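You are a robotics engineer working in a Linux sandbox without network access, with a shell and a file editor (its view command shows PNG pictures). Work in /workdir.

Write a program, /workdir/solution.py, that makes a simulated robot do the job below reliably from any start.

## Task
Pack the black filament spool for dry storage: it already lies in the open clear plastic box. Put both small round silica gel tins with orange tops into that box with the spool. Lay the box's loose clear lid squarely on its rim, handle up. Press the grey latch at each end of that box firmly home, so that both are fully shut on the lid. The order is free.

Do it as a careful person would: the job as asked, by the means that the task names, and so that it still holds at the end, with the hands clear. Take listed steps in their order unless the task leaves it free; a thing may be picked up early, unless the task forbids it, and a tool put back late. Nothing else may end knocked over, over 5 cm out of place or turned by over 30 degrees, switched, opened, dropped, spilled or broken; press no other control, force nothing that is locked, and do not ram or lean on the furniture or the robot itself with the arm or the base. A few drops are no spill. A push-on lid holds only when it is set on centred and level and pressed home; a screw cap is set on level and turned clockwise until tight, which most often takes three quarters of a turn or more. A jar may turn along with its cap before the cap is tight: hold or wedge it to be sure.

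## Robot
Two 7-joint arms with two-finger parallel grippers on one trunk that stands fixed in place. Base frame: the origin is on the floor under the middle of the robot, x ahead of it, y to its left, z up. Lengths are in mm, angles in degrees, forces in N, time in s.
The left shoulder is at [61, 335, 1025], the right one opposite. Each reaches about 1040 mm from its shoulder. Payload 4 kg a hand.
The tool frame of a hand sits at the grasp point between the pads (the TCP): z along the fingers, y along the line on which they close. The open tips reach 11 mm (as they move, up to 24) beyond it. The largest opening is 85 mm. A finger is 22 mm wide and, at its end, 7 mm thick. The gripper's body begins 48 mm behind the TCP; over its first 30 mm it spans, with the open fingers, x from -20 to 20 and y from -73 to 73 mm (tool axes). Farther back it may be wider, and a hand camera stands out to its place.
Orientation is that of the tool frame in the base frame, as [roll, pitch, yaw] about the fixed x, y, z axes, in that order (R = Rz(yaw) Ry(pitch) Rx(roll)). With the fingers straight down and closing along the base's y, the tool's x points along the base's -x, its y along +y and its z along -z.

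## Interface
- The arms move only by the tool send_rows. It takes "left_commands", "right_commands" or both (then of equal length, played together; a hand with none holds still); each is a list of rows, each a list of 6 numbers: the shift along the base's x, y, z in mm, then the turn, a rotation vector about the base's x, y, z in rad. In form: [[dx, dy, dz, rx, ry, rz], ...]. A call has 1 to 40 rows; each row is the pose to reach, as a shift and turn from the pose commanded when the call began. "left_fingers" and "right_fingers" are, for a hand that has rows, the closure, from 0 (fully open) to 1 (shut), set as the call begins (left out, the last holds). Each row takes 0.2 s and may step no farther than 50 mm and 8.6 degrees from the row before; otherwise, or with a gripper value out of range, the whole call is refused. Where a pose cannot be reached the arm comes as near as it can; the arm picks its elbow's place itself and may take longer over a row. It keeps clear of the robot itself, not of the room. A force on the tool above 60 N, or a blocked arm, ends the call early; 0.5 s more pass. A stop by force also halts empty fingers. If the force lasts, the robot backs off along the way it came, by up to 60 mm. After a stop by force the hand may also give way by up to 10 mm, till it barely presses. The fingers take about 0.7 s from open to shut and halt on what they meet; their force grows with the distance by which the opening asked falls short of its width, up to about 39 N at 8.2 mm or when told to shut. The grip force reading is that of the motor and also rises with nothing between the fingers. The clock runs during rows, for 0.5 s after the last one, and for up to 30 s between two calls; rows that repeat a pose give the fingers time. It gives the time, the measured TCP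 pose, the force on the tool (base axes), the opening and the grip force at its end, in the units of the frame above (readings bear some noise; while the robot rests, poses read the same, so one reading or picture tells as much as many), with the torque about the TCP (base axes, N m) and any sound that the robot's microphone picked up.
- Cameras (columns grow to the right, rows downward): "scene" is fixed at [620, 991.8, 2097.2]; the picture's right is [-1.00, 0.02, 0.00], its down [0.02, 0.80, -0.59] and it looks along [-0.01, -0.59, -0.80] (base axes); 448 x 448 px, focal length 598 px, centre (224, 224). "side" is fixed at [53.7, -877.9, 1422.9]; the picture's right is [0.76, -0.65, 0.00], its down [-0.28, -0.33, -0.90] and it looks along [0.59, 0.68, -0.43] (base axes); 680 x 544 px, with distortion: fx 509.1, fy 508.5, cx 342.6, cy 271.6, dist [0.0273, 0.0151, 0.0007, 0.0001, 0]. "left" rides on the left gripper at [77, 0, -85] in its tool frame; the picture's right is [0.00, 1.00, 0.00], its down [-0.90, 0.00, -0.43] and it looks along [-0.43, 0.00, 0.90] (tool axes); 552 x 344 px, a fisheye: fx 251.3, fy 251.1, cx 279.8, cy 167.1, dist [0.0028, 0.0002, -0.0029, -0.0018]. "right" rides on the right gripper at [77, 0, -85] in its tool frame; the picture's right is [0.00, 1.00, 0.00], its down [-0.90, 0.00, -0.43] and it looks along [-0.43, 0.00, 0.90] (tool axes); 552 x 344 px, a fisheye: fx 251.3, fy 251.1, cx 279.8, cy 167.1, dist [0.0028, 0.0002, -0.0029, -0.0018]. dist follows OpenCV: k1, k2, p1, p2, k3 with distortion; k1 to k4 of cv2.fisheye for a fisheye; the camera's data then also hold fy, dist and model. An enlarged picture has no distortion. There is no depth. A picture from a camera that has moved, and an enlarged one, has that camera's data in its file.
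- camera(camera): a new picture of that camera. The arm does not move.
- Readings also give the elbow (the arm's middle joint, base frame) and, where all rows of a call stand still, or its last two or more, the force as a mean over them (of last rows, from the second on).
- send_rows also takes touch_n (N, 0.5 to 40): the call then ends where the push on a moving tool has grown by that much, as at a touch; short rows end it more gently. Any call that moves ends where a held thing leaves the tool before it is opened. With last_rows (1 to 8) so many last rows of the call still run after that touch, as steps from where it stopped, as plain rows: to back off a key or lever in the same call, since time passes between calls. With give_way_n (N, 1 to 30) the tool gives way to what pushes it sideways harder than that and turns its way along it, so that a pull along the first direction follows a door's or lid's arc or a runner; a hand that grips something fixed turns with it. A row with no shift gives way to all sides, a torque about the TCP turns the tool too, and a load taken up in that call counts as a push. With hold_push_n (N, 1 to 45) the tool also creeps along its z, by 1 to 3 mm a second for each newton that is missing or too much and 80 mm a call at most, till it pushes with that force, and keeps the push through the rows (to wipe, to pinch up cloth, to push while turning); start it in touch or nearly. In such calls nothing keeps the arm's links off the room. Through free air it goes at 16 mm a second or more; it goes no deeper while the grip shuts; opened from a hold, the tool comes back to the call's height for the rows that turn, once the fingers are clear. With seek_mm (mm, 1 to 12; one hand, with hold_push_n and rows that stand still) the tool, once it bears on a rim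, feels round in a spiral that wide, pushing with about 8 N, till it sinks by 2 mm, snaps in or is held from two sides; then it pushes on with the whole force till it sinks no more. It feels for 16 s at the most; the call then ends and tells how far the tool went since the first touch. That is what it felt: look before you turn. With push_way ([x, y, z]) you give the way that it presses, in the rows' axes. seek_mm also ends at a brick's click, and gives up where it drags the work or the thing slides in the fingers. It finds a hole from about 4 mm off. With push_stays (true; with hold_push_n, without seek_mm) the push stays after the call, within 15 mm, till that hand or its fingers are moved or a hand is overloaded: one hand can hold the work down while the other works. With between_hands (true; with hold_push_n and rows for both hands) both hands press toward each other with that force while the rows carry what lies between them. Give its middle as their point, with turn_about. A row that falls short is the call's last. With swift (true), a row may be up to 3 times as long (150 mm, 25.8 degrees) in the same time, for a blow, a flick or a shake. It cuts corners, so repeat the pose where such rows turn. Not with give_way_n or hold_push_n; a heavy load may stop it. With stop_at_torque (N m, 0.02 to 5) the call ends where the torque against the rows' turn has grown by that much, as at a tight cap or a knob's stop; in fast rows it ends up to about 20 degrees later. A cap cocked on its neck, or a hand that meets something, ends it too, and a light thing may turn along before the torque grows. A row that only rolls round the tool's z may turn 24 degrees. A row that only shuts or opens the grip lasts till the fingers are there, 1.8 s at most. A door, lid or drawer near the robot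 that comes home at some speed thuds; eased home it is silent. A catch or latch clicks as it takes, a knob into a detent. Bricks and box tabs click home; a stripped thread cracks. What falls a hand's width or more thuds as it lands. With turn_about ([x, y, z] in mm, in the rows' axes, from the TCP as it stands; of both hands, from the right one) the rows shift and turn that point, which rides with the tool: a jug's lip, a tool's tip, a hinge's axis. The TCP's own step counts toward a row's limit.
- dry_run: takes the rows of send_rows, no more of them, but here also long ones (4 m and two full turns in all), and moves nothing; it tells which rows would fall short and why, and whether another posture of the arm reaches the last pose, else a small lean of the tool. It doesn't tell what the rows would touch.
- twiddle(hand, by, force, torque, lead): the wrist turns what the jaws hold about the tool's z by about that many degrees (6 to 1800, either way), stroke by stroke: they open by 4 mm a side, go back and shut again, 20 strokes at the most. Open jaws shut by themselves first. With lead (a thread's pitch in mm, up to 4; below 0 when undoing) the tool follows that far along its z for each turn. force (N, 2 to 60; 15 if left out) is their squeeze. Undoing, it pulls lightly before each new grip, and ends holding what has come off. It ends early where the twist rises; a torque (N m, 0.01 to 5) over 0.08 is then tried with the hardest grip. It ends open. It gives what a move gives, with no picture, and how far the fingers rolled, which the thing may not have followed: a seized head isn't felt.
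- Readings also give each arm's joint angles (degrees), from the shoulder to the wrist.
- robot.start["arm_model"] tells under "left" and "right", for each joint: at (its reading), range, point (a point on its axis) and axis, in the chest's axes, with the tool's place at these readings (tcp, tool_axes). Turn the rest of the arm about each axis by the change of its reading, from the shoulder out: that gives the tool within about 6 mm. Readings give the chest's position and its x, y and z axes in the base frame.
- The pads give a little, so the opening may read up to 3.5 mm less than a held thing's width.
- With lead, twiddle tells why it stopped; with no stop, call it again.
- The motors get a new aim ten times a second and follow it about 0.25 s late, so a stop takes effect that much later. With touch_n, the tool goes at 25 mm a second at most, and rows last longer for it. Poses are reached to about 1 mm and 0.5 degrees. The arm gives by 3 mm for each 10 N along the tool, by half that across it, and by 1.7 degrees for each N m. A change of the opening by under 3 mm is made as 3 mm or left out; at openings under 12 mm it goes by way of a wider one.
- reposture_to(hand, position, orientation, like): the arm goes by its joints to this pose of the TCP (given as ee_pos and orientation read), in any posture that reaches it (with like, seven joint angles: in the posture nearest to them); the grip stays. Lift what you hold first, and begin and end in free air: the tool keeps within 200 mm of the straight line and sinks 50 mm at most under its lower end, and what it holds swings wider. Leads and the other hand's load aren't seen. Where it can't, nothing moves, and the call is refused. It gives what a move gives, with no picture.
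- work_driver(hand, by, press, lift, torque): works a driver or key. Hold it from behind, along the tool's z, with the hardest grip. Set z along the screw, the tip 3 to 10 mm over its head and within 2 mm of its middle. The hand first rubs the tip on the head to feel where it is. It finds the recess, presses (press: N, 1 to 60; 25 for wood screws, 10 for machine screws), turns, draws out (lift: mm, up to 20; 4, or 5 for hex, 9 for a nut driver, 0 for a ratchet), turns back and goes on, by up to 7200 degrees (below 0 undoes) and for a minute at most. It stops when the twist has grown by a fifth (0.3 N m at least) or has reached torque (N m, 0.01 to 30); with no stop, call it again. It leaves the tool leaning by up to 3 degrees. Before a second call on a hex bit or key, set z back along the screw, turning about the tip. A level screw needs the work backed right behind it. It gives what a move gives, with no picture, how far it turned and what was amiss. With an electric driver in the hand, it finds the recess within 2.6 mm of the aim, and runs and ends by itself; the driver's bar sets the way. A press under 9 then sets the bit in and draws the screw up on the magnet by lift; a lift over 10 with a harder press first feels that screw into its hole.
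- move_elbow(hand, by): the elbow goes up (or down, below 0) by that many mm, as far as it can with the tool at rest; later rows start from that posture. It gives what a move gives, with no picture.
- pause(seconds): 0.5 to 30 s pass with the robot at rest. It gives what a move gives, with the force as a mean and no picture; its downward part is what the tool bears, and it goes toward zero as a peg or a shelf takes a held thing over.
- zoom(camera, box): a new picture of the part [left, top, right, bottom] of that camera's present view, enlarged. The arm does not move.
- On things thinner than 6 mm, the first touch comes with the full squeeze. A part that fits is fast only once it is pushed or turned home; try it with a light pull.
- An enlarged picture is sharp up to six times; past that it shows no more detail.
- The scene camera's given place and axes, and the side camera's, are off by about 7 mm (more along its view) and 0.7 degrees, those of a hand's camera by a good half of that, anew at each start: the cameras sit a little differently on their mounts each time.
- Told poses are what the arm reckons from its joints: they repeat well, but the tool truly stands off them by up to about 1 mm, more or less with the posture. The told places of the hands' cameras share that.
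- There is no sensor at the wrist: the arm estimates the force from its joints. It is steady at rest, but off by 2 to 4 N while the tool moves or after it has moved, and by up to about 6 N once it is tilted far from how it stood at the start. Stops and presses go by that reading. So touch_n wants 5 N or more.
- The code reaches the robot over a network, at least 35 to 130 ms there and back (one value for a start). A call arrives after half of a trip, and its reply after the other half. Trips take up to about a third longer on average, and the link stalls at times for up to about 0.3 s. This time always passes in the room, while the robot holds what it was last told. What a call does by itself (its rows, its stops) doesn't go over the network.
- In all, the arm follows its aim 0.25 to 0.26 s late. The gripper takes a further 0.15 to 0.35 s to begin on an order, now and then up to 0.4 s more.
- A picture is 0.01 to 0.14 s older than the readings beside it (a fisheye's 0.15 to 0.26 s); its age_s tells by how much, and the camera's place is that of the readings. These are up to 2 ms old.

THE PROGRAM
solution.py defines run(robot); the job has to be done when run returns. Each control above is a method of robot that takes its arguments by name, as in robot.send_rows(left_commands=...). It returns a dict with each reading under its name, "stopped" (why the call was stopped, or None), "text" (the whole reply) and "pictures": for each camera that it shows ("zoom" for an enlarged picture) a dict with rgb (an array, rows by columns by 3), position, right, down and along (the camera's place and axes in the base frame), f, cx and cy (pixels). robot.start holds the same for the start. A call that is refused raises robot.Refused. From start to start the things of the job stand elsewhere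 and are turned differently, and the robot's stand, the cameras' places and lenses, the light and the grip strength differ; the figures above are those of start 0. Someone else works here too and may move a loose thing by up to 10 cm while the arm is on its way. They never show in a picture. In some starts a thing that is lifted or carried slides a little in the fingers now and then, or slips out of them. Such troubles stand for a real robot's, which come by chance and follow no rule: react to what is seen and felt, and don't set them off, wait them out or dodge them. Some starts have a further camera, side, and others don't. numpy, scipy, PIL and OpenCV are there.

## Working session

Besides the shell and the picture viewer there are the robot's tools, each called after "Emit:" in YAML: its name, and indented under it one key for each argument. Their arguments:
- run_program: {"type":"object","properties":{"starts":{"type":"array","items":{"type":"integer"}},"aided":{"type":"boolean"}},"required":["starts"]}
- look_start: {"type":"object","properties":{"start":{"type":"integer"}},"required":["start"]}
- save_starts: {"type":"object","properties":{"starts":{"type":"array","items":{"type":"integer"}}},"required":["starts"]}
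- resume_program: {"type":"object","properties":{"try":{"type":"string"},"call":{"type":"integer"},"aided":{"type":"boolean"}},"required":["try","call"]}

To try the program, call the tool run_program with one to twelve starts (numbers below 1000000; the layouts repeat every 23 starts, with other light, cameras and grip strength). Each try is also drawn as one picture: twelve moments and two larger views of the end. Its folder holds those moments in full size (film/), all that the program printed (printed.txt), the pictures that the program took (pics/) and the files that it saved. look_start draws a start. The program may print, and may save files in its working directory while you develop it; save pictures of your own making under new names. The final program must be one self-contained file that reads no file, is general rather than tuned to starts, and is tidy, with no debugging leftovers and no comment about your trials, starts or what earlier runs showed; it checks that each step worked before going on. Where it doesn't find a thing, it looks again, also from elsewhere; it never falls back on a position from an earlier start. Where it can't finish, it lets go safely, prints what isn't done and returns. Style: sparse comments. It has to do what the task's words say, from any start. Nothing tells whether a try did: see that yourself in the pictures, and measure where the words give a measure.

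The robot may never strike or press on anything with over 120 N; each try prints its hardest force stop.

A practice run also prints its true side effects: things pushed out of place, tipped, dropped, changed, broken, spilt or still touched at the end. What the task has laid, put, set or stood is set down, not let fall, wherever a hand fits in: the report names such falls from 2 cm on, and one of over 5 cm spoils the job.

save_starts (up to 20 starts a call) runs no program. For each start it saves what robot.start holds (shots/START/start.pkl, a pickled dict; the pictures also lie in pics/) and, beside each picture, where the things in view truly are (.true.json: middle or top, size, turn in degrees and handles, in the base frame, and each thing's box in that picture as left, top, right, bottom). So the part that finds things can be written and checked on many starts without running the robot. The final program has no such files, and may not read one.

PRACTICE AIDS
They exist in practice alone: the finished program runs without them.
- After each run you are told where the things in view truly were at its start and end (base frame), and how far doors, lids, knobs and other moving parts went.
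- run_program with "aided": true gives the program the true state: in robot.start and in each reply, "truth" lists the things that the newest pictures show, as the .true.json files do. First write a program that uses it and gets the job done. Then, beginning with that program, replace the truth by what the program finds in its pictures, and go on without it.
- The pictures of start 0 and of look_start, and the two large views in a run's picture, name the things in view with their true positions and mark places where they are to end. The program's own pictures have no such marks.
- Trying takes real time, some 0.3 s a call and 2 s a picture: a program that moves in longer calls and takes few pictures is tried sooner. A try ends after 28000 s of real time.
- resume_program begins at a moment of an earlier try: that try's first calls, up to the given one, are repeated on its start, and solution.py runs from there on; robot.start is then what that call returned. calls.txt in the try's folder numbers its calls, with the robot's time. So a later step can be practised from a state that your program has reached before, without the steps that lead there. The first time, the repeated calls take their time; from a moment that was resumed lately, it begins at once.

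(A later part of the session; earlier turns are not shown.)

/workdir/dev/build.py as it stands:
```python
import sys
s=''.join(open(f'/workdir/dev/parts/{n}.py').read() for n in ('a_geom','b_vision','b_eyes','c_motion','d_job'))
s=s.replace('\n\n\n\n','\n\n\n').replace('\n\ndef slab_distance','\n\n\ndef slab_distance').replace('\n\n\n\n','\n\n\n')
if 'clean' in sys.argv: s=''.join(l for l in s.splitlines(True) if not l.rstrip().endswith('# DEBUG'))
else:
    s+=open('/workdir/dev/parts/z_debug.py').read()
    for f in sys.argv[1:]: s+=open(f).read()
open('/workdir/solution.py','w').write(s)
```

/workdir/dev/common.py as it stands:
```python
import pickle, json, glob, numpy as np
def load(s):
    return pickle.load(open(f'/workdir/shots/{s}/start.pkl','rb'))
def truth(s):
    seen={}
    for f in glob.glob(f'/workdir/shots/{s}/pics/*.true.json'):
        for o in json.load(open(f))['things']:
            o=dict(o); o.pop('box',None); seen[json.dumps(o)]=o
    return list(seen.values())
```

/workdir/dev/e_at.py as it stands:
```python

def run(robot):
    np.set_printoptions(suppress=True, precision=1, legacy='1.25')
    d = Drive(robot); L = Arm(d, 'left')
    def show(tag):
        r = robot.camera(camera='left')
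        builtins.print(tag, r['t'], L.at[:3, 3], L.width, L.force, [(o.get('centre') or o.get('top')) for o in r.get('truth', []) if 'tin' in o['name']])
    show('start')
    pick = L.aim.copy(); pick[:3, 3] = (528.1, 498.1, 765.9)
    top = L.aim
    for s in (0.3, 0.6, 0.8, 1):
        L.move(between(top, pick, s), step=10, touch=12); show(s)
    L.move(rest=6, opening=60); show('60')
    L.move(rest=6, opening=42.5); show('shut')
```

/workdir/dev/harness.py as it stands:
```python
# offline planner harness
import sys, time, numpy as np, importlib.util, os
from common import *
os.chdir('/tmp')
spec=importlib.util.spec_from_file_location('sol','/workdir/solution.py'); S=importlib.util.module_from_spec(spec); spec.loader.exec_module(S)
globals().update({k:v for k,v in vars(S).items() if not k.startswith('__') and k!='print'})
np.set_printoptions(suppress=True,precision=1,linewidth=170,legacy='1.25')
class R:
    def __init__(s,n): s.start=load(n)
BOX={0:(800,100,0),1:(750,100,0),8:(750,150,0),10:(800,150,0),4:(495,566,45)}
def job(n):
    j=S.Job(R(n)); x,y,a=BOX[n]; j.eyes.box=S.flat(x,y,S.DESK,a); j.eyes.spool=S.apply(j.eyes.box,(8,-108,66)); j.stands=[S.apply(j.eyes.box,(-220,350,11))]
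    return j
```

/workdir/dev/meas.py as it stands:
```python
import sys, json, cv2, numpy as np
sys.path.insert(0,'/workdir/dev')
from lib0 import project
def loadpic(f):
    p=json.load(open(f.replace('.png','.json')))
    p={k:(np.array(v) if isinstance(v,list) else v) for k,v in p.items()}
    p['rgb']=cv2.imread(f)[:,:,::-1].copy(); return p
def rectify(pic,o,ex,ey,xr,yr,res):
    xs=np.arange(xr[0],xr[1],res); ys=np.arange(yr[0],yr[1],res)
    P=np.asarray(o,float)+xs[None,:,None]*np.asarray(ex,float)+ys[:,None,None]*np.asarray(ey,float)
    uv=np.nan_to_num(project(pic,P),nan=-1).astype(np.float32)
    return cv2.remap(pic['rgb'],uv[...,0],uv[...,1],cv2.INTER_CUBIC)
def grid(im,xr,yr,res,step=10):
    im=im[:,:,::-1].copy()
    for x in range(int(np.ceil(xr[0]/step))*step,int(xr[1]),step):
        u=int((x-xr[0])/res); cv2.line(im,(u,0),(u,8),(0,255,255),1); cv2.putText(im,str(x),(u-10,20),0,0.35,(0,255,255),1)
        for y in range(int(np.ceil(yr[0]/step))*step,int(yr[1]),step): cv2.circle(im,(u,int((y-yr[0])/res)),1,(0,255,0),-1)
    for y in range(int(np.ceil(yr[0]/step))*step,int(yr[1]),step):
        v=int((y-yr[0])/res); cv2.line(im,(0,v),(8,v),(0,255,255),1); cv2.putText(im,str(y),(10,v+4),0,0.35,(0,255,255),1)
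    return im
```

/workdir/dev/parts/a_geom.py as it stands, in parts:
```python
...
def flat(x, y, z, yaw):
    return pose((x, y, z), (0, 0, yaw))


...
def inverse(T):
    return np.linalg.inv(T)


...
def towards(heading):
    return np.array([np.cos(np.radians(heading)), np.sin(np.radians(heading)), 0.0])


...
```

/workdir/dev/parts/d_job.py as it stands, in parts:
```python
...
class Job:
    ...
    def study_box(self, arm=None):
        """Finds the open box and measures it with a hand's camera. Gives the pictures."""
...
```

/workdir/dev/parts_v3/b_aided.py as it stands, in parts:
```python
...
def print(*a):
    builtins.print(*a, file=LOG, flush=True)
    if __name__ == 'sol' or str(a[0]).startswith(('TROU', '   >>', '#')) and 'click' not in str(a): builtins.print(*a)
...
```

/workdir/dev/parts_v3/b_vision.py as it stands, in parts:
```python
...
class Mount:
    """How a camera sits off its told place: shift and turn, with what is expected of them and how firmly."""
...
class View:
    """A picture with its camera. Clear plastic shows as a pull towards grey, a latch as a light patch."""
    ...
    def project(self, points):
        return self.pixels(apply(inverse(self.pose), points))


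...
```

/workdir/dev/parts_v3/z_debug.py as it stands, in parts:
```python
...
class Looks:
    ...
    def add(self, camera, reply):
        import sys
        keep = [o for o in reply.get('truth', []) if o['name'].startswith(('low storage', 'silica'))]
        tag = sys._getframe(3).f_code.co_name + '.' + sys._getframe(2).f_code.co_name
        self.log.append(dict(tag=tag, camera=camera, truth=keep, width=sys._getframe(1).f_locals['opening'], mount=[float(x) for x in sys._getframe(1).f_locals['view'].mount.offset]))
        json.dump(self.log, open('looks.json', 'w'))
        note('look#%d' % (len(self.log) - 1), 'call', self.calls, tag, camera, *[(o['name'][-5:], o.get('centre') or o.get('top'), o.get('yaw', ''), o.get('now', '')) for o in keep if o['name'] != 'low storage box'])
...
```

Emit:
resume_program:
  try: "035_start123"
  call: 13
  aided: true

```text
start 123: the program crashed; ended at 38 s after 1 calls; force stops 0; side effects: none; picture: runs/036_start123/film.png
truly, at the start (base frame, mm): silica gel tin middle [530.0, 500.0, 751.0], turned -90.0 degrees; low storage box top [750.0, 150.0, 744.0], turned 0.0 degrees; silica gel tin middle [530.0, 430.0, 751.0], turned -90.0 degrees; low storage box lid middle [700.0, -337.0, 765.0], turned -94.0 degrees; low storage box rim top [750.0, 150.0, 980.0], turned 0.0 degrees; low storage box front latch middle [750.0, -132.0, 950.0], turned to 70.0 degrees (shut 0.0, open 70.0); low storage box back latch middle [750.0, 432.0, 950.0], turned to 70.0 degrees (shut 0.0, open 70.0)
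truly, at the end (base frame, mm): silica gel tin middle [530.0, 500.0, 751.0], turned -90.0 degrees; low storage box top [750.0, 150.0, 744.0], turned 0.0 degrees; silica gel tin middle [530.0, 430.0, 751.0], turned -90.0 degrees; low storage box lid middle [700.0, -337.0, 765.0], turned -94.0 degrees; low storage box rim top [750.0, 150.0, 980.0], turned 0.0 degrees; low storage box front latch middle [750.0, -132.0, 950.0], turned to 70.0 degrees (shut 0.0, open 70.0); low storage box back latch middle [750.0, 432.0, 950.0], turned to 70.0 degrees (shut 0.0, open 70.0); mouse middle [730.0, 675.0, 761.0], turned -65.0 degrees; mouse mat middle [775.0, 635.0, 741.0], turned -87.0 degrees; low storage box middle [750.0, 150.0, 860.0], turned 0.0 degrees
truly, parts that move: low storage box front latch turns from 0 (shut) to 70 (open) degrees: 70 at the start, 70 to 70 on the way, 70 at the end; low storage box back latch turns from 0 (shut) to 70 (open) degrees: 70 at the start, 70 to 70 on the way, 70 at the end
Traceback (most recent call last):
  File "solution.py", line 1538, in run
    show('start')
    ~~~~^^^^^^^^^
  File "solution.py", line 1537, in show
    builtins.print(tag, r['t'], L.at[:3, 3], L.width, L.force, [(o.get('centre') or o.get('top')) for o in r.get('truth', []) if 'tin' in o['name']])
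                        ~^^^^^
KeyError: 't'
```

```bash
cd /workdir/dev; sed -i "s/r\['t'\], //" e_at.py; python3 build.py e_at.py
```

```text
(no output)
```

Emit:
resume_program:
  try: "035_start123"
  call: 13
  aided: true

```text
start 123: the program ran to its end; ended at 49 s after 13 calls; force stops 0; side effects: none; picture: runs/037_start123/film.png
truly, at the start (base frame, mm): silica gel tin middle [530.0, 500.0, 751.0], turned -90.0 degrees; low storage box top [750.0, 150.0, 744.0], turned 0.0 degrees; silica gel tin middle [530.0, 430.0, 751.0], turned -90.0 degrees; low storage box lid middle [700.0, -337.0, 765.0], turned -94.0 degrees; low storage box rim top [750.0, 150.0, 980.0], turned 0.0 degrees; low storage box front latch middle [750.0, -132.0, 950.0], turned to 70.0 degrees (shut 0.0, open 70.0); low storage box back latch middle [750.0, 432.0, 950.0], turned to 70.0 degrees (shut 0.0, open 70.0)
truly, at the end (base frame, mm): silica gel tin middle [542.0, 527.0, 751.0], turned -94.0 degrees; low storage box top [750.0, 150.0, 744.0], turned 0.0 degrees; silica gel tin middle [530.0, 430.0, 751.0], turned -90.0 degrees; low storage box lid middle [700.0, -337.0, 765.0], turned -94.0 degrees; low storage box rim top [750.0, 150.0, 980.0], turned 0.0 degrees; low storage box front latch middle [750.0, -132.0, 950.0], turned to 70.0 degrees (shut 0.0, open 70.0); low storage box back latch middle [750.0, 432.0, 950.0], turned to 70.0 degrees (shut 0.0, open 70.0); mouse middle [730.0, 675.0, 761.0], turned -65.0 degrees; mouse mat middle [775.0, 635.0, 741.0], turned -87.0 degrees; low storage box middle [750.0, 150.0, 860.0], turned 0.0 degrees
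truly, parts that move: low storage box front latch turns from 0 (shut) to 70 (open) degrees: 70 at the start, 70 to 70 on the way, 70 at the end; low storage box back latch turns from 0 (shut) to 70 (open) degrees: 70 at the start, 70 to 70 on the way, 70 at the end
start [528.1 496.6 835.7] 74.4 [ 1.7 -0.1 -1.5] [[530.0, 500.0, 751.0], [530.0, 430.0, 751.0]]
0.3 [528.1 496.7 814.8] 74.4 [ 0.   1.1 -0.9] [[542.0, 527.0, 751.0], [530.0, 430.0, 751.0]]
0.6 [528.3 497.6 794. ] 74.4 [ 1.6  0.4 -0.4] [[542.0, 527.0, 751.0], [530.0, 430.0, 751.0]]
0.8 [528.  497.9 779.7] 74.4 [ 1.7 -0.2 -2. ] [[542.0, 527.0, 751.0], [530.0, 430.0, 751.0]]
1 [528.  498.1 766.4] 74.4 [ 1.  -0.1 -1.1] [[542.0, 527.0, 751.0], [530.0, 430.0, 751.0]]
60 [528.  498.2 766.3] 60.5 [ 1.  -0.1 -1.1] [[542.0, 527.0, 751.0], [530.0, 430.0, 751.0]]
shut [528.  498.2 766.3] 42.5 [ 1.  -0.2 -1.1] [[542.0, 527.0, 751.0], [530.0, 430.0, 751.0]]
```

```bash
cd /workdir/dev; cat > e_lidmove.py <<'E'

plain_take = Job.take_handle
DONE = []
def take_handle(self, arm, near, pick, opening):
    if not DONE:
        DONE.append(1)
        rng = np.random.default_rng(int(self.drive.robot.start['pictures']['scene']['rgb'].sum()))
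        d, a = rng.choice([28, 35, 45, 70]), rng.uniform(0, 360)
        lid = self.eyes.lid
        M = lid @ flat(*(d * towards(a))[:2], 0, rng.uniform(-5, 5)) @ inverse(lid)
        print('offset', inverse(lid) @ M @ lid, (inverse(lid) @ M @ lid)[:2, 3].round())
        near, pick = M @ near, M @ pick
    plain_take(self, arm, near, pick, opening)
Job.take_handle = take_handle
def run(robot, whole=run):
    Job.pack_tins = lambda self: bool(self.study_box())
    whole(robot)
E
sed -i "s/print('offset', inverse(lid) @ M @ lid, /print('offset', /" e_lidmove.py; python3 build.py e_lidmove.py
```

```text
(no output)
```

Emit:
run_program:
  starts: [0,1,4,8,9,10,12]
  aided: true

```text
start 0: the program ran to its end; ended at 405 s after 164 calls; force stops 0; side effects: spare nozzle tipped; bed spring tipped; bed spring tipped; bed spring tipped; spare insert tipped; coupler tipped; picture: runs/038_start0/film.png
truly, at the start (base frame, mm): silica gel tin middle [584.0, 492.0, 751.0], turned 89.0 degrees; low storage box top [800.0, 100.0, 744.0], turned 0.0 degrees; silica gel tin middle [581.0, 275.0, 751.0], turned 94.0 degrees; low storage box lid middle [780.0, -400.0, 765.0], turned -90.0 degrees; low storage box rim top [800.0, 100.0, 980.0], turned 0.0 degrees; low storage box front latch middle [800.0, -182.0, 950.0], turned to 70.0 degrees (shut 0.0, open 70.0); low storage box back latch middle [800.0, 382.0, 950.0], turned to 70.0 degrees (shut 0.0, open 70.0)
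truly, at the end (base frame, mm): silica gel tin middle [584.0, 492.0, 751.0], turned 89.0 degrees; low storage box top [800.0, 102.0, 744.0], turned 0.0 degrees; silica gel tin middle [581.0, 275.0, 751.0], turned 94.0 degrees; low storage box lid middle [844.0, -94.0, 1000.0], turned -9.0 degrees; low storage box rim top [800.0, 102.0, 980.0], turned 0.0 degrees; low storage box front latch middle [802.0, -180.0, 950.0], turned to 70.0 degrees (shut 0.0, open 70.0); low storage box back latch middle [799.0, 384.0, 950.0], turned to 70.0 degrees (shut 0.0, open 70.0); low storage box middle [800.0, 102.0, 860.0], turned 0.0 degrees; portal printer print head middle [849.0, -830.0, 1013.0], slid to -110.0 (shut -135.0, open 135.0); portal printer power switch middle [655.0, -808.0, 794.0], slid to 0.0 (shut 0.0, open 14.0); filament spool middle [810.0, -7.0, 775.0], turned 0.0 degrees; portal printer gantry middle [868.0, -957.0, 1010.0], slid to 65.0 (shut 0.0, open 250.0); brass nozzle middle [1017.0, -642.0, 940.0], turned -64.0 degrees; build plate middle [852.0, -940.0, 891.0], turned -90.0 degrees; brass nozzle middle [1026.0, -617.0, 943.0], turned -93.0 degrees; shaft coupler middle [1017.0, -537.0, 945.0], turned -143.0 degrees
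truly, parts that move: low storage box front latch turns from 0 (shut) to 70 (open) degrees: 70 at the start, 68.7 to 70 on the way, 70 at the end; low storage box back latch turns from 0 (shut) to 70 (open) degrees: 70 at the start, 70 to 70 on the way, 70 at the end; orange organiser top row left drawer slides from 0 (shut) to 80 (open) mm: 0 at the start, 0 to 5.4 on the way, 0.3 at the end; middle desk unit top drawer slides from 0 (shut) to 400 (open) mm: 0 at the start, 0 to 0 on the way, 0 at the end; middle desk unit fourth drawer slides from 0 (shut) to 400 (open) mm: 0 at the start, 0 to 0 on the way, 0 at the end; left desk unit top drawer slides from 0 (shut) to 400 (open) mm: 0 at the start, 0 to 0 on the way, 0 at the end; middle desk unit middle drawer slides from 0 (shut) to 400 (open) mm: 0 at the start, 0 to 0 on the way, 0 at the end; left desk unit fourth drawer slides from 0 (shut) to 400 (open) mm: 0 at the start, 0 to 0 on the way, 0 at the end
65 offset [-28.  -4.]
78 The right hand missed its grip.
124 The right arm stopped: stopped in row 13 (right hand): the arm was blocked; the commanded pose is now the measured one.
151 The lid is not on the box.
200 The right arm stopped: stopped in row 13 (right hand): the arm was blocked; the commanded pose is now the measured one.
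226 The lid is not on the box.
278 The right arm stopped: stopped in row 13 (right hand): the arm was blocked; the commanded pose is now the measured one.
280 While backing off, the right arm fell short of its goal.
282 While backing off, the right arm fell short of its goal.
282 While backing off, a move was refused: row 6 steps farther than a row can; nothing moved.
296 The lid is not on the box.
354 The lid was not found.
402 The lid was not found.
404 Not done: the lid does not lie squarely on the box, and the latches are not both shut.

start 1: the program ran to its end; ended at 233 s after 90 calls; force stops 0; side effects: none; picture: runs/038_start1/film.png
truly, at the start (base frame, mm): silica gel tin middle [530.0, 450.0, 751.0], turned -90.0 degrees; low storage box top [750.0, 100.0, 744.0], turned 0.0 degrees; silica gel tin middle [538.0, 295.0, 751.0], turned -108.0 degrees; low storage box lid middle [715.0, -397.0, 765.0], turned -87.0 degrees; low storage box rim top [750.0, 100.0, 980.0], turned 0.0 degrees; low storage box front latch middle [750.0, -182.0, 950.0], turned to 70.0 degrees (shut 0.0, open 70.0); low storage box back latch middle [750.0, 382.0, 950.0], turned to 70.0 degrees (shut 0.0, open 70.0)
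truly, at the end (base frame, mm): silica gel tin middle [530.0, 450.0, 751.0], turned -90.0 degrees; silica gel tin middle [538.0, 295.0, 751.0], turned -108.0 degrees; low storage box lid middle [749.0, 100.0, 993.0], turned -2.0 degrees; low storage box rim top [747.0, 102.0, 980.0], turned -2.0 degrees; low storage box front latch middle [739.0, -151.0, 972.0], turned to 0.0 degrees (shut 0.0, open 70.0); low storage box back latch middle [755.0, 355.0, 972.0], turned to 0.0 degrees (shut 0.0, open 70.0); shaft coupler middle [1016.0, -464.0, 949.0], turned -90.0 degrees; mouse middle [730.0, 625.0, 761.0], turned -65.0 degrees; mouse mat middle [775.0, 585.0, 741.0], turned -87.0 degrees; shaft coupler middle [1019.0, -498.0, 949.0], turned -107.0 degrees; bed spring middle [1014.0, -461.0, 884.0], turned -97.0 degrees; bed spring middle [1013.0, -487.0, 884.0], turned -87.0 degrees; orange organiser top row left drawer middle [1054.0, -498.0, 948.0], slid to 0.0 (shut 0.0, open 80.0); bed spring middle [1013.0, -514.0, 884.0], turned -87.0 degrees; filament spool middle [753.0, -6.0, 775.0], turned -2.0 degrees; brass nozzle middle [1012.0, -565.0, 943.0], turned -82.0 degrees
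truly, parts that move: low storage box front latch turns from 0 (shut) to 70 (open) degrees: 70 at the start, -0 to 70 on the way, 0 at the end; low storage box back latch turns from 0 (shut) to 70 (open) degrees: 70 at the start, -0 to 70 on the way, 0 at the end; orange organiser top row left drawer slides from 0 (shut) to 80 (open) mm: 0 at the start, 0 to 0 on the way, 0 at the end; middle desk unit top drawer slides from 0 (shut) to 400 (open) mm: 0 at the start, 0 to 0 on the way, 0 at the end; middle desk unit fourth drawer slides from 0 (shut) to 400 (open) mm: 0 at the start, 0 to 0 on the way, 0 at the end; left desk unit top drawer slides from 0 (shut) to 400 (open) mm: 0 at the start, 0 to 0 on the way, 0 at the end; portal printer power switch slides from 0 (shut) to 14 (open) mm: 0 at the start, 0 to 0 on the way, 0 at the end; middle desk unit middle drawer slides from 0 (shut) to 400 (open) mm: 0 at the start, 0 to 0 on the way, 0 at the end
64 offset [43. 14.]

start 4: the program ran to its end; ended at 178 s after 76 calls; force stops 0; side effects: none; picture: runs/038_start4/film.png
truly, at the start (base frame, mm): silica gel tin middle [92.0, 658.0, 751.0], turned -45.0 degrees; low storage box top [495.0, 566.0, 744.0], turned 45.0 degrees; silica gel tin middle [195.0, 559.0, 751.0], turned -41.0 degrees; low storage box lid middle [834.0, 198.0, 765.0], turned -45.0 degrees; low storage box rim top [495.0, 566.0, 980.0], turned 45.0 degrees; low storage box front latch middle [695.0, 366.0, 950.0], turned to 70.0 degrees (shut 0.0, open 70.0); low storage box back latch middle [295.0, 765.0, 950.0], turned to 70.0 degrees (shut 0.0, open 70.0)
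truly, at the end (base frame, mm): silica gel tin middle [92.0, 658.0, 751.0], turned -45.0 degrees; low storage box top [494.0, 564.0, 744.0], turned 45.0 degrees; silica gel tin middle [195.0, 559.0, 751.0], turned -41.0 degrees; low storage box lid middle [495.0, 563.0, 993.0], turned 45.0 degrees; low storage box rim top [494.0, 564.0, 980.0], turned 45.0 degrees; low storage box front latch middle [673.0, 385.0, 972.0], turned to 0.0 degrees (shut 0.0, open 70.0); low storage box back latch middle [315.0, 743.0, 972.0], turned to -0.0 degrees (shut 0.0, open 70.0); mouse middle [110.0, 923.0, 761.0], turned -20.0 degrees; mouse mat middle [170.0, 926.0, 741.0], turned -42.0 degrees; shaft coupler middle [1082.0, 355.0, 949.0], turned -45.0 degrees; filament spool middle [577.0, 495.0, 775.0], turned 45.0 degrees; shaft coupler middle [1108.0, 334.0, 949.0], turned -62.0 degrees; bed spring middle [1078.0, 355.0, 884.0], turned -52.0 degrees; bed spring middle [1097.0, 337.0, 884.0], turned -42.0 degrees; low storage box middle [494.0, 564.0, 860.0], turned 45.0 degrees
truly, parts that move: low storage box front latch turns from 0 (shut) to 70 (open) degrees: 70 at the start, -0 to 70 on the way, 0 at the end; low storage box back latch turns from 0 (shut) to 70 (open) degrees: 70 at the start, 0 to 70 on the way, -0 at the end; middle desk unit top drawer slides from 0 (shut) to 400 (open) mm: 0 at the start, 0 to 0 on the way, 0 at the end; middle desk unit fourth drawer slides from 0 (shut) to 400 (open) mm: 0 at the start, 0 to 0 on the way, 0 at the end; left desk unit top drawer slides from 0 (shut) to 400 (open) mm: 0 at the start, 0 to 0 on the way, 0 at the end; orange organiser third row left drawer slides from 0 (shut) to 80 (open) mm: 0 at the start,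 0 to 0 on the way, 0 at the end; middle desk unit middle drawer slides from 0 (shut) to 400 (open) mm: 0 at the start, 0 to 0 on the way, 0 at the end; portal printer power switch slides from 0 (shut) to 14 (open) mm: 0 at the start, 0 to 0 on the way, 0 at the end
42 offset [ 3. 70.]
49 The fingers met something on their way to the handle.

start 8: the program ran to its end; ended at 216 s after 83 calls; force stops 0; side effects: none; picture: runs/038_start8/film.png
truly, at the start (base frame, mm): silica gel tin middle [530.0, 500.0, 751.0], turned -90.0 degrees; low storage box top [750.0, 150.0, 744.0], turned 0.0 degrees; silica gel tin middle [530.0, 430.0, 751.0], turned -90.0 degrees; low storage box lid middle [700.0, -337.0, 765.0], turned -94.0 degrees; low storage box rim top [750.0, 150.0, 980.0], turned 0.0 degrees; low storage box front latch middle [750.0, -132.0, 950.0], turned to 70.0 degrees (shut 0.0, open 70.0); low storage box back latch middle [750.0, 432.0, 950.0], turned to 70.0 degrees (shut 0.0, open 70.0)
truly, at the end (base frame, mm): silica gel tin middle [530.0, 500.0, 751.0], turned -90.0 degrees; low storage box top [751.0, 149.0, 744.0], turned 0.0 degrees; silica gel tin middle [530.0, 430.0, 751.0], turned -90.0 degrees; low storage box lid middle [751.0, 149.0, 993.0], turned 1.0 degrees; low storage box rim top [751.0, 149.0, 980.0], turned 0.0 degrees; low storage box front latch middle [753.0, -104.0, 972.0], turned to 0.0 degrees (shut 0.0, open 70.0); low storage box back latch middle [749.0, 403.0, 972.0], turned to 0.0 degrees (shut 0.0, open 70.0); shaft coupler middle [1016.0, -414.0, 949.0], turned -90.0 degrees; mouse middle [730.0, 675.0, 761.0], turned -65.0 degrees; mouse mat middle [775.0, 635.0, 741.0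], turned -87.0 degrees; shaft coupler middle [1019.0, -448.0, 949.0], turned -107.0 degrees; bed spring middle [1014.0, -411.0, 884.0], turned -97.0 degrees; bed spring middle [1013.0, -437.0, 884.0], turned -87.0 degrees; orange organiser top row left drawer middle [1054.0, -448.0, 948.0], slid to 0.0 (shut 0.0, open 80.0); bed spring middle [1013.0, -464.0, 884.0], turned -87.0 degrees; filament spool middle [762.0, 41.0, 775.0], turned 0.0 degrees
truly, parts that move: low storage box front latch turns from 0 (shut) to 70 (open) degrees: 70 at the start, -0 to 70 on the way, 0 at the end; low storage box back latch turns from 0 (shut) to 70 (open) degrees: 70 at the start, -0 to 70 on the way, 0 at the end; orange organiser top row left drawer slides from 0 (shut) to 80 (open) mm: 0 at the start, 0 to 0 on the way, 0 at the end; middle desk unit top drawer slides from 0 (shut) to 400 (open) mm: 0 at the start, 0 to 0 on the way, 0 at the end; middle desk unit fourth drawer slides from 0 (shut) to 400 (open) mm: 0 at the start, 0 to 0 on the way, 0 at the end; left desk unit top drawer slides from 0 (shut) to 400 (open) mm: 0 at the start, 0 to 0 on the way, 0 at the end; orange organiser third row left drawer slides from 0 (shut) to 80 (open) mm: 0 at the start, 0 to 0 on the way, 0 at the end; middle desk unit middle drawer slides from 0 (shut) to 400 (open) mm: 0 at the start, 0 to 0 on the way, 0 at the end
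67 offset [30. 63.]
74 The fingers met something on their way to the handle.

start 9: the program ran to its end; ended at 415 s after 175 calls; force stops 0; side effects: spare nozzle was pushed out of place; desk bits was pushed out of place; spare nozzle was pushed out of place; spare insert was pushed out of place; box low lid was dropped, not set down; picture: runs/038_start9/film.png
truly, at the start (base frame, mm): silica gel tin middle [92.0, 658.0, 751.0], turned -45.0 degrees; low storage box top [495.0, 566.0, 744.0], turned 45.0 degrees; silica gel tin middle [276.0, 491.0, 751.0], turned 124.0 degrees; low storage box lid middle [834.0, 198.0, 765.0], turned -45.0 degrees; low storage box rim top [495.0, 566.0, 980.0], turned 45.0 degrees; low storage box front latch middle [695.0, 366.0, 950.0], turned to 70.0 degrees (shut 0.0, open 70.0); low storage box back latch middle [295.0, 765.0, 950.0], turned to 70.0 degrees (shut 0.0, open 70.0)
truly, at the end (base frame, mm): silica gel tin middle [92.0, 658.0, 751.0], turned -45.0 degrees; low storage box top [495.0, 566.0, 744.0], turned 45.0 degrees; silica gel tin middle [276.0, 491.0, 751.0], turned 124.0 degrees; low storage box lid middle [119.0, 77.0, 216.0], turned 33.0 degrees; low storage box rim top [495.0, 566.0, 980.0], turned 45.0 degrees; low storage box front latch middle [687.0, 374.0, 965.0], turned to 36.9 degrees (shut 0.0, open 70.0); low storage box back latch middle [295.0, 765.0, 950.0], turned to 70.0 degrees (shut 0.0, open 70.0); low storage box middle [495.0, 566.0, 860.0], turned 45.0 degrees; filament spool middle [578.0, 496.0, 775.0], turned 45.0 degrees; portal printer power switch middle [1035.0, -179.0, 794.0], slid to 0.0 (shut 0.0, open 14.0); portal printer print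 head middle [1188.0, -57.0, 1013.0], slid to -110.0 (shut -135.0, open 135.0); car outline ornament middle [795.0, 711.0, 779.0], turned -45.0 degrees
truly, parts that move: low storage box front latch turns from 0 (shut) to 70 (open) degrees: 70 at the start, 36.9 to 70 on the way, 36.9 at the end; low storage box back latch turns from 0 (shut) to 70 (open) degrees: 70 at the start, 70 to 70 on the way, 70 at the end; middle desk unit top drawer slides from 0 (shut) to 400 (open) mm: 0 at the start, 0 to 0 on the way, 0 at the end; middle desk unit fourth drawer slides from 0 (shut) to 400 (open) mm: 0 at the start, 0 to 0 on the way, 0 at the end; left desk unit top drawer slides from 0 (shut) to 400 (open) mm: 0 at the start, 0 to 0 on the way, 0 at the end; left desk unit fourth drawer slides from 0 (shut) to 400 (open) mm: 0 at the start, 0 to 0 on the way, 0 at the end; middle desk unit middle drawer slides from 0 (shut) to 400 (open) mm: 0 at the start, 0 to 0 on the way, 0 at the end; portal printer power switch slides from 0 (shut) to 14 (open) mm: 0 at the start, 0 to 0 on the way, 0 at the end
43 offset [-31. -63.]
56 The left hand missed its grip.
99 The left arm stopped: stopped in row 10 (left hand): the held thing left the tool; the commanded pose is now the measured one.
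131 The left hand missed its grip.
158 The left hand missed its grip.
186 The left hand missed its grip.
197 The lid is not on the box.
260 The left arm stopped: stopped in row 10 (left hand): the arm was blocked (upper arm on something outside); the commanded pose is n
337 The lid was not found.
413 The lid was not found.
415 Not done: the lid does not lie squarely on the box, and the latches are not both shut.

start 10: the program ran to its end; ended at 274 s after 120 calls; force stops 0; side effects: spare pulley was pushed out of place; desk bits was pushed out of place; spare nozzle was pushed out of place; spare nozzle was pushed out of place; spare nozzle was pushed out of place; box low lid was dropped, not set down; picture: runs/038_start10/film.png
truly, at the start (base frame, mm): silica gel tin middle [577.0, 531.0, 751.0], turned -90.0 degrees; low storage box top [800.0, 150.0, 744.0], turned 0.0 degrees; silica gel tin middle [588.0, 312.0, 751.0], turned 161.0 degrees; low storage box lid middle [780.0, -350.0, 765.0], turned -90.0 degrees; low storage box rim top [800.0, 150.0, 980.0], turned 0.0 degrees; low storage box front latch middle [800.0, -132.0, 950.0], turned to 70.0 degrees (shut 0.0, open 70.0); low storage box back latch middle [800.0, 432.0, 950.0], turned to 70.0 degrees (shut 0.0, open 70.0)
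truly, at the end (base frame, mm): silica gel tin middle [577.0, 531.0, 751.0], turned -90.0 degrees; low storage box top [800.0, 150.0, 744.0], turned 0.0 degrees; silica gel tin middle [588.0, 312.0, 751.0], turned 161.0 degrees; low storage box lid middle [759.0, -269.0, 876.0], turned -95.0 degrees; low storage box rim top [800.0, 150.0, 980.0], turned 0.0 degrees; low storage box front latch middle [800.0, -132.0, 950.0], turned to 70.0 degrees (shut 0.0, open 70.0); low storage box back latch middle [800.0, 432.0, 950.0], turned to 70.0 degrees (shut 0.0, open 70.0); low storage box middle [800.0, 150.0, 860.0], turned 0.0 degrees; portal printer print head middle [849.0, -780.0, 1013.0], slid to -110.0 (shut -135.0, open 135.0); portal printer power switch middle [655.0, -758.0, 794.0], slid to 0.0 (shut 0.0, open 14.0); filament spool middle [810.0, 42.0, 775.0], turned 0.0 degrees; portal printer cable loom middle [834.0, -935.0, 1113.0]; portal printer gantry middle [868.0, -907.0, 1010.0], slid to 65.0 (shut 0.0, open 250.0); filament guide tube middle [879.0, -927.0, 1097.0]; build plate middle [852.0, -890.0, 891.0], turned -90.0 degrees
truly, parts that move: low storage box front latch turns from 0 (shut) to 70 (open) degrees: 70 at the start, 70 to 70 on the way, 70 at the end; low storage box back latch turns from 0 (shut) to 70 (open) degrees: 70 at the start, 70 to 70 on the way, 70 at the end; orange organiser top row left drawer slides from 0 (shut) to 80 (open) mm: 0 at the start, 0 to 5.1 on the way, 5.1 at the end; orange organiser second row left drawer slides from 0 (shut) to 80 (open) mm: 0 at the start, 0 to 2.8 on the way, 2.8 at the end; orange organiser top row right drawer slides from 0 (shut) to 80 (open) mm: 0 at the start, 0 to 4.3 on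 the way, 4.3 at the end; portal printer print head slides from -135 (shut) to 135 (open) mm: -110 at the start, -110 to -110 on the way, -110 at the end; middle desk unit top drawer slides from 0 (shut) to 400 (open) mm: 0 at the start, 0 to 0 on the way, 0 at the end; middle desk unit fourth drawer slides from 0 (shut) to 400 (open) mm: 0 at the start, 0 to 0 on the way, 0 at the end
62 offset [-24.  15.]
75 The right hand missed its grip.
132 The right arm stopped: stopped in row 13 (right hand): the arm was blocked; the commanded pose is now the measured one.
133 While backing off, the right arm fell short of its goal.
136 While backing off, a move was refused: row 4 steps farther than a row can; nothing moved.
144 The lid is not on the box.
198 The lid was not found.
272 The lid was not found.
274 Not done: the lid does not lie squarely on the box, and the latches are not both shut.

start 12: the program ran to its end; ended at 620 s after 225 calls; force stops 0; side effects: spare nozzle tipped; spare insert tipped; coupler tipped; spare nozzle tipped; spare nozzle tipped; spare nozzle was pushed out of place; picture: runs/038_start12/film.png
truly, at the start (base frame, mm): silica gel tin middle [530.0, 450.0, 751.0], turned -90.0 degrees; low storage box top [750.0, 100.0, 744.0], turned 0.0 degrees; silica gel tin middle [536.0, 253.0, 751.0], turned -153.0 degrees; low storage box lid middle [730.0, -400.0, 765.0], turned -90.0 degrees; low storage box rim top [750.0, 100.0, 980.0], turned 0.0 degrees; low storage box front latch middle [750.0, -182.0, 950.0], turned to 70.0 degrees (shut 0.0, open 70.0); low storage box back latch middle [750.0, 382.0, 950.0], turned to 70.0 degrees (shut 0.0, open 70.0)
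truly, at the end (base frame, mm): silica gel tin middle [530.0, 450.0, 751.0], turned -90.0 degrees; low storage box top [752.0, 99.0, 744.0], turned 0.0 degrees; silica gel tin middle [536.0, 253.0, 751.0], turned -153.0 degrees; low storage box lid middle [752.0, 100.0, 993.0], turned 0.0 degrees; low storage box rim top [752.0, 99.0, 980.0], turned 0.0 degrees; low storage box front latch middle [753.0, -183.0, 950.0], turned to 70.0 degrees (shut 0.0, open 70.0); low storage box back latch middle [751.0, 381.0, 950.0], turned to 70.0 degrees (shut 0.0, open 70.0); low storage box middle [752.0, 99.0, 860.0], turned 0.0 degrees; filament spool middle [762.0, -9.0, 775.0], turned 0.0 degrees
truly, parts that move: low storage box front latch turns from 0 (shut) to 70 (open) degrees: 70 at the start, 70 to 70 on the way, 70 at the end; low storage box back latch turns from 0 (shut) to 70 (open) degrees: 70 at the start, 70 to 70 on the way, 70 at the end; orange organiser top row left drawer slides from 0 (shut) to 80 (open) mm: 0 at the start, 0 to 0.7 on the way, 0 at the end; middle desk unit top drawer slides from 0 (shut) to 400 (open) mm: 0 at the start, 0 to 0 on the way, 0 at the end; middle desk unit fourth drawer slides from 0 (shut) to 400 (open) mm: 0 at the start, 0 to 0 on the way, 0 at the end; portal printer power switch slides from 0 (shut) to 14 (open) mm: 0 at the start, 0 to 0 on the way, 0 at the end; middle desk unit middle drawer slides from 0 (shut) to 400 (open) mm: 0 at the start, 0 to 0 on the way, 0 at the end; left desk unit top drawer slides from 0 (shut) to 400 (open) mm: 0 at the start, 0 to 0 on the way, 0 at the end
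64 offset [70. -5.]
76 The right hand missed its grip.
125 The right arm stopped: stopped in row 9 (right hand): the held thing left the tool; the commanded pose is now the measured one.
153 The lid is not on the box.
198 The right arm stopped: stopped in row 14 (right hand): the arm was blocked; the commanded pose is now the measured one.
225 The lid is not on the box.
270 The right arm stopped: stopped in row 14 (right hand): the arm was blocked; the commanded pose is now the measured one.
304 The lid is not on the box.
351 The right arm stopped: stopped in row 13 (right hand): the arm was blocked; the commanded pose is now the measured one.
384 The lid is not on the box.
430 The right arm stopped: stopped in row 13 (right hand): the arm was blocked; the commanded pose is now the measured one.
465 The lid is not on the box.
510 The right arm stopped: stopped in row 14 (right hand): the arm was blocked; the commanded pose is now the measured one.
544 The lid is not on the box.
620 Not done: the latches are not both shut.
```

```bash
cd /workdir/runs; show(){ echo "== $1"; awk -v a=$2 -v b=$3 '$1>=a && $1<=b' 038_start$1/log.txt | grep -v 'view \|box seen\|box fit\|follow\|tins' | sed 's/\[l tin[^]]*\] [-0-9.]* \]//g; s/\[x rim.*//' | cut -c1-330; }; show 0 45 152; show 10 55 145; show 12 55 153; show 9 40 100
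```

```text
== 0
   46 look#7 call 17 study_box.views right   [x lid [780 -400 765] -90 ] 
   50 look#8 call 19 study_box.views right   [x lid [780 -400 765] -90 ] 
   55 look#9 call 21 find_lid.views right   [x lid [780 -400 765] -90 ] 
   55 lid seen <778.8 -399.7 740.0 |90.2> 0.64
   59 look#10 call 23 find_lid.views right   [x lid [780 -400 765] -90 ] 
   59 lid fit <778.6 -399.7 740.0 |-89.9> [0.64 0.65] 0.75 0.07
   59 lid route right 24.5 None [20 -1 0] [<632.3 -360.1 1090.0 |-107.1> <632.3 -360.1 811.8 |-107.1> <672.2 -377.2 787.0 |-107.1> <671.9 -377.2 808.5 |-107.7> <652.0 -387.2 808.5 |-107.7> <652.0 -387.2 1081.5 |-107.7> <619.7 -230.7 1081.5 |-62.8> <776.6 -5.4 1081.5 |-17.8> <776.6 -5.4 1014.5 |-17.8> <759.6 -45.0 1039.8 |-17.2>]
   65 look#11 call 25 carry_lid.check_lid right   [x lid [780 -400 765] -90 ] 
   65 lid seen <780.7 -399.9 740.0 |90.1> 0.43
   65 PRINT offset [-28.0 -4.0]
   76 grasp 0.00 <667.6 -355.4 787.8 |-103.9> [-2.39 0.67 6.7]
   78 PRINT The right hand missed its grip.
   89 look#13 call 34 study_box.views left   [x lid [796 -406 765] -91 ] 
   95 look#14 call 36 find_lid.views right   [x lid [796 -406 765] -91 ] 
   95 lid seen <795.1 -405.4 740.0 |89.4> 0.66
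   99 look#15 call 38 find_lid.views right   [x lid [796 -406 765] -91 ] 
   99 lid fit <794.0 -405.3 740.0 |-90.7> [0.65 0.61] 0.65 0.06
   99 lid route right 22.5 None [20 -1 0] [<648.2 -363.7 1090.0 |-107.9> <648.2 -363.7 811.8 |-107.9> <687.9 -381.3 787.0 |-107.9> <687.6 -381.2 808.5 |-108.5> <667.8 -391.3 808.5 |-108.5> <667.8 -391.3 1081.5 |-108.5> <626.9 -233.9 1081.5 |-63.1> <776.9 -8.4 1081.5 |-17.7> <776.9 -8.4 1014.5 |-17.7> <759.9 -48.0 1039.8 |-17.0>]
   99 park left [<500.9 335.3 1190.0 |0.0> 288 None]
  109 look#16 call 42 carry_lid.check_lid right   [x lid [796 -406 765] -91 ] 
  109 lid seen <796.4 -406.1 740.0 |89.2> 0.40
  119 grasp 10.1 <688.1 -381.1 787.5 |-108.1> [-1.54 0.51 4.5]
  124   >> call 48 ['heard: thud'] stopped in row 13 (right hand): the arm was blocked; the commanded pose is now t
  124 PRINT The right arm stopped: stopped in row 13 (right hand): the arm was blocked; the commanded pose is now the measured one.
  146 look#18 call 55 study_closed_box.views right   [x lid [791 -399 765] -90 ] 
  146 park left [<474.3 485.8 1190.0 |0.0> 391 None]
  151 look#19 call 58 study_closed_box.views right   [x lid [791 -399 765] -90 ] 
  151 lid on box <799.3 98.3 740.0 |0.2> <3.9 5.0 217.5 |-0.0> 0.28 0.48 0.17 6.4 {-1: 70, 1: 70}
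  151 PRINT The lid is not on the box.
  151 park right [<503.0 -334.4 1190.0 |0.0> 509 None]
== 10
   62 look#11 call 25 carry_lid.check_lid right   [x lid [780 -350 765] -90 ] 
   62 lid seen <781.4 -350.1 740.0 |90.1> 0.55
   62 PRINT offset [-24.0 15.0]
   72 grasp 0.00 <687.3 -300.0 792.5 |-108.1> [-5.9 3.1 9.7]
   75 PRINT The right hand missed its grip.
   85 look#13 call 34 study_box.views left   [x lid [808 -362 765] -91 ] 
   91 look#14 call 36 find_lid.views right   [x lid [808 -362 765] -91 ] 
   91 lid seen <806.9 -361.5 740.0 |89.5> 0.70
  103 look#15 call 40 find_lid.views right   [x lid [808 -362 765] -91 ] 
  103 lid fit <807.0 -361.2 740.0 |-90.6> [0.70 0.69] 0.58 0.07
  103 lid route right 20.9 [-15.7 23.0 -45.5 108 -85 -52 -8.9] [20 -1 0] [<661.2 -319.9 1090.0 |-107.8> <661.2 -319.9 811.8 |-107.8> <700.9 -337.4 787.0 |-107.8> <700.6 -337.4 808.5 |-108.4> <680.6 -337.4 808.5 |-108.4> <680.6 -337.4 1081.5 |-108.4> <635.3 -185.5 1081.5 |-63.1> <778.2 43.3 1081.5 |-17.7> <778.2 43.3 1014.5 |-17.
  103 park left [<405.0 328.1 1190.0 |0.0> 360 None]
  116 look#16 call 45 carry_lid.check_lid right   [x lid [808 -362 765] -91 ] 
  116 lid seen <810.1 -361.7 740.0 |89.6> 0.50
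  127 grasp 9.6 <700.9 -337.6 786.8 |-107.8> [-0.64 0.31 3.3]
  132   >> call 51 ['heard: thud'] stopped in row 13 (right hand): the arm was blocked; the commanded pose is now t
  132 PRINT The right arm stopped: stopped in row 13 (right hand): the arm was blocked; the commanded pose is now the measured one.
  133   >> call 52 ['heard: thud'] None
  133 PRINT While backing off, the right arm fell short of its goal.
  136 PRINT While backing off, a move was refused: row 4 steps farther than a row can; nothing moved.
  140 look#18 call 56 study_closed_box.views left   [x lid [755 -338 1051] -93 ] 
  144 look#19 call 58 study_closed_box.views left   [x lid [755 -338 1051] -93 ] 
  144 lid on box <800.7 150.0 740.0 |0.1> <3.0 -1.5 215.6 |-0.1> 1.58 0.41 0.12 3.8 {-1: 70, 1: 70}
  144 PRINT The lid is not on the box.
== 12
   64 look#11 call 25 carry_lid.check_lid right   [x lid [730 -400 765] -90 ] 
   64 lid seen <731.6 -400.2 740.0 |90.1> 0.38
   64 PRINT offset [70 -5.0]
   74 grasp 20.3 <617.6 -449.5 788.5 |-113.0> [-2.15 0.74 2.28]
   76 PRINT The right hand missed its grip.
   86 look#13 call 34 study_box.views left   [x lid [736 -403 765] -90 ] 
   97 look#14 call 37 find_lid.views right   [x lid [736 -403 765] -90 ] 
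   97 lid seen <736.5 -401.4 740.0 |90.5> 0.66
  100 look#15 call 39 find_lid.views right   [x lid [736 -403 765] -90 ] 
  100 lid fit <736.4 -401.3 740.0 |-89.6> [0.66 0.65] 0.80 0.06
  100 lid route right 35.2 None [20 -1 0] [<589.8 -362.6 1090.0 |-106.7> <589.8 -362.6 811.8 |-106.7> <629.9 -379.4 787.0 |-106.7> <629.6 -379.4 808.5 |-107.4> <609.7 -389.4 808.5 |-107.4> <609.7 -389.4 1081.5 |-107.4> <574.7 -232.6 1081.5 |-62.7> <727.9 -5.1 1081.5 |-17.9> <727.9 -5.1 1014.5 |-17.9> <710.8 -44.7 1039.8 |-17.3>]
  100 park left [<399.4 335.4 1190.0 |0.0> 331 None]
  110 look#16 call 42 carry_lid.check_lid right   [x lid [736 -403 765] -90 ] 
  110 lid seen <737.4 -403.0 740.0 |90.4> 0.40
  120 grasp 9.9 <629.4 -379.5 786.9 |-106.7> [-0.13 -1.13 -1.82]
  125   >> call 48 ['heard: thud'] stopped in row 9 (right hand): the held thing left the tool; the commanded pose 
  125 PRINT The right arm stopped: stopped in row 9 (right hand): the held thing left the tool; the commanded pose is now the measured one.
  149 look#18 call 56 study_closed_box.views right   [x lid [737 -403 765] -90 ] 
  153 look#19 call 58 study_closed_box.views right   [x lid [737 -403 765] -90 ] 
  153 lid on box <750.9 101.5 740.0 |-0.1> <2.1 0.9 218.2 |-0.1> 0.89 0.45 0.14 2.90 {-1: 70, 1: 70}
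  153 PRINT The lid is not on the box.
  153 park right [<503.1 -334.2 1190.0 |0.0> 497 None]
== 9
   43 look#8 call 19 carry_lid.check_lid left   [x lid [834 198 765] -45.0 ] 
   43 lid seen <833.5 197.8 740.0 |135.3> 0.43
   43 PRINT offset [-31.0 -63]
   54 grasp 0.00 <679.1 111.4 786.7 |-66.7> [-0.04 1.96 -0.24]
   56 PRINT The left hand missed its grip.
   66 look#10 call 28 study_box.views left   [x lid [841 200 765] -45.0 ] 
   72 look#11 call 30 find_lid.views left   [x lid [841 200 765] -45.0 ] 
   72 lid seen <840.8 199.5 740.0 |135.2> 0.57
   76 look#12 call 33 find_lid.views left   [x lid [841 200 765] -45.0 ] 
   76 lid fit <840.3 199.4 740.0 |-44.5> [0.57 0.61] 0.71 0.14
   76 lid route left 20.4 [34.9 25.9 3.1 95 80 36.0 -32.3] [30 -1 0] [<706.1 132.9 1090.0 |-70.0> <706.1 132.9 811.3 |-70.0> <749.0 140.9 786.9 |-70.0> <748.8 140.7 808.5 |-71.0> <740.7 132.5 808.5 |-71.0> <740.7 132.5 1081.5 |-71.0> <570.0 267.0 1081.5 |-26.2> <552.6 474.0 1081.5 |18.6> <552.6 474.0 1014.5 |18.6> <560.1 431.2 1
   83 look#13 call 37 carry_lid.check_lid left   [x lid [841 200 765] -45.0 ] 
   83 lid seen <840.8 199.7 740.0 |135.4> 0.41
   94 grasp 9.6 <748.7 141.0 787.3 |-70.3> [-1.10 1.66 -0.80]
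   99   >> call 43 ['heard: thud'] stopped in row 10 (left hand): the held thing left the tool; the commanded pose 
   99 PRINT The left arm stopped: stopped in row 10 (left hand): the held thing left the tool; the commanded pose is now the measured one.
```

View /workdir/runs/038_start10/film.png

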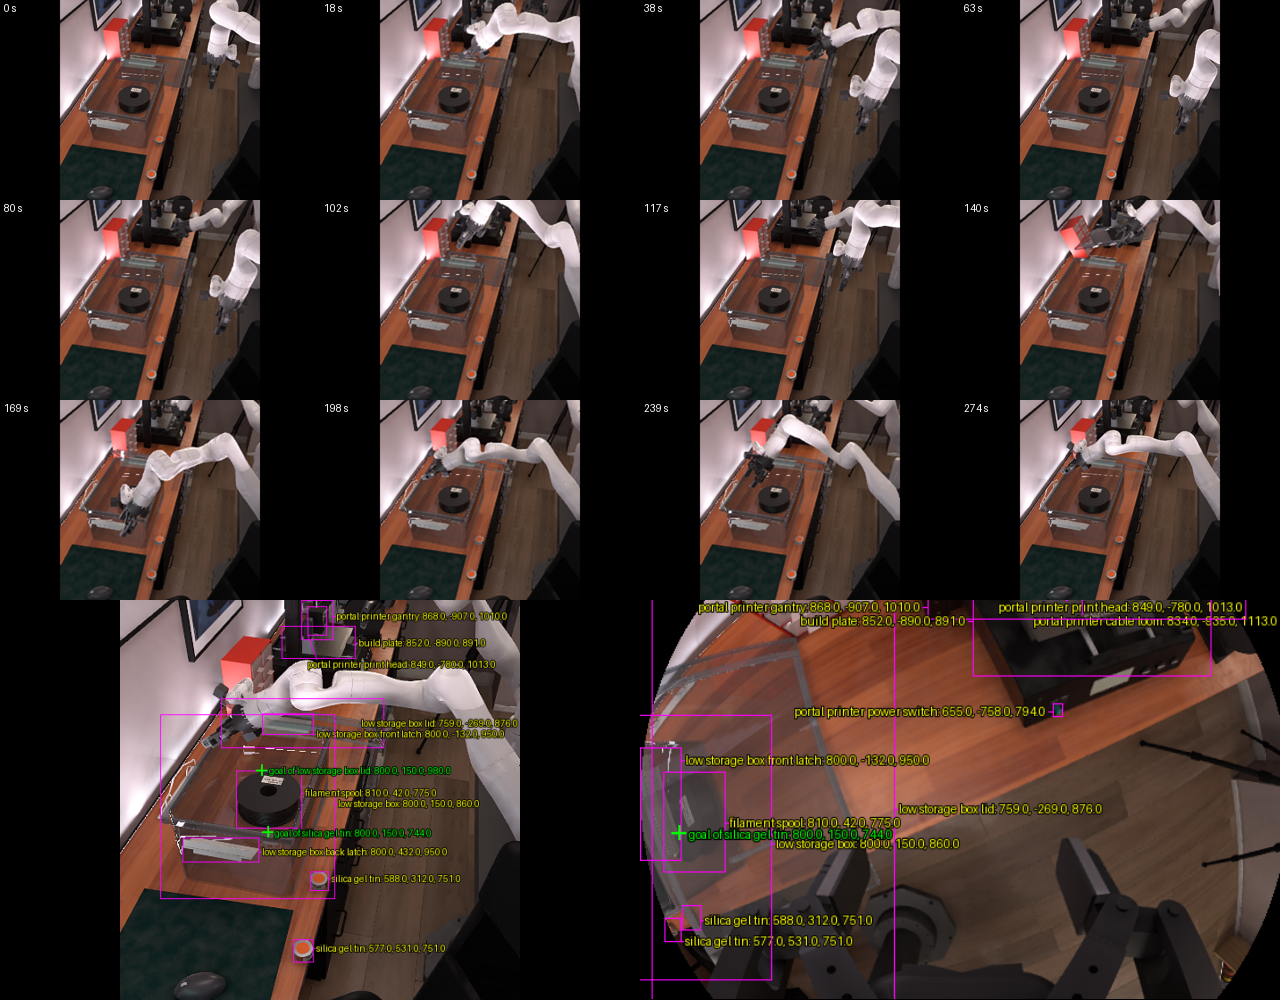

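```bash
cd /workdir/dev; python3 - <<'E'
from common import *
import json,glob
seen=set()
for s in (1,12,0,4,13):
    for o in truth(s):
        if 'organiser' in o['name'] or 'printer' in o['name'] and s==1:
            k=(s,o['name'])
            if k not in seen and (s==1 or 'top row left' in o['name']): seen.add(k); print(s,o)
E
ls ../runs/038_start12/pics | head -30; grep 'look#' ../runs/038_start12/log.txt | cut -c1-60 | sed -n 8,14p
```

```text
000_left.json
000_left.png
000_right.json
000_right.png
000_scene.json
000_scene.png
000_side.json
000_side.png
001_scene.json
001_scene.png
004_left.json
004_left.png
006_left.json
006_left.png
010_left.json
010_left.png
011_scene.json
011_scene.png
012_side.json
012_side.png
016_right.json
016_right.png
020_right.json
020_right.png
023_right.json
023_right.png
025_right.json
025_right.png
028_right.json
028_right.png
   40 look#7 call 16 study_box.views right [l tin [530 450 7
   45 look#8 call 18 study_box.views right [l tin [530 450 7
   50 look#9 call 20 find_lid.views right [l tin [530 450 75
   53 look#10 call 22 find_lid.views right [l tin [530 450 7
   64 look#11 call 25 carry_lid.check_lid right [l tin [530 
   64 look#12 call 26 carry_lid.follow_box scene [l tin [530
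   86 look#13 call 34 study_box.views left [l tin [530 450 7
```

```bash
cd /workdir/dev; cat > /tmp/org.py <<'E'
import sys; sys.path.insert(0,'/workdir/dev')
from harness import *
from meas import loadpic
import cv2
ims=[]
for f in ('023_right','028_right'):
    p=loadpic('/workdir/runs/038_start12/pics/%s.png'%f); v=View(p,Mount(3,.3),85)
    im=cv2.resize(p['rgb'],None,fx=2,fy=2,interpolation=cv2.INTER_CUBIC).copy()
    for x,c in ((200,(0,255,0)),(220,(255,255,0)),(240,(0,255,255))):
        for z in (740,948):
            pts=(v.project(np.array([(750+x,y,z) for y in range(-700,-400,10)]))+.5)*2
            cv2.polylines(im,[pts.astype(np.int32)],False,c,1)
    ims.append(im[:500])
cv2.imwrite('/workdir/dev/m.png',np.vstack(ims)[...,::-1])
E
python3 /tmp/org.py
```

```text
(no output)
```

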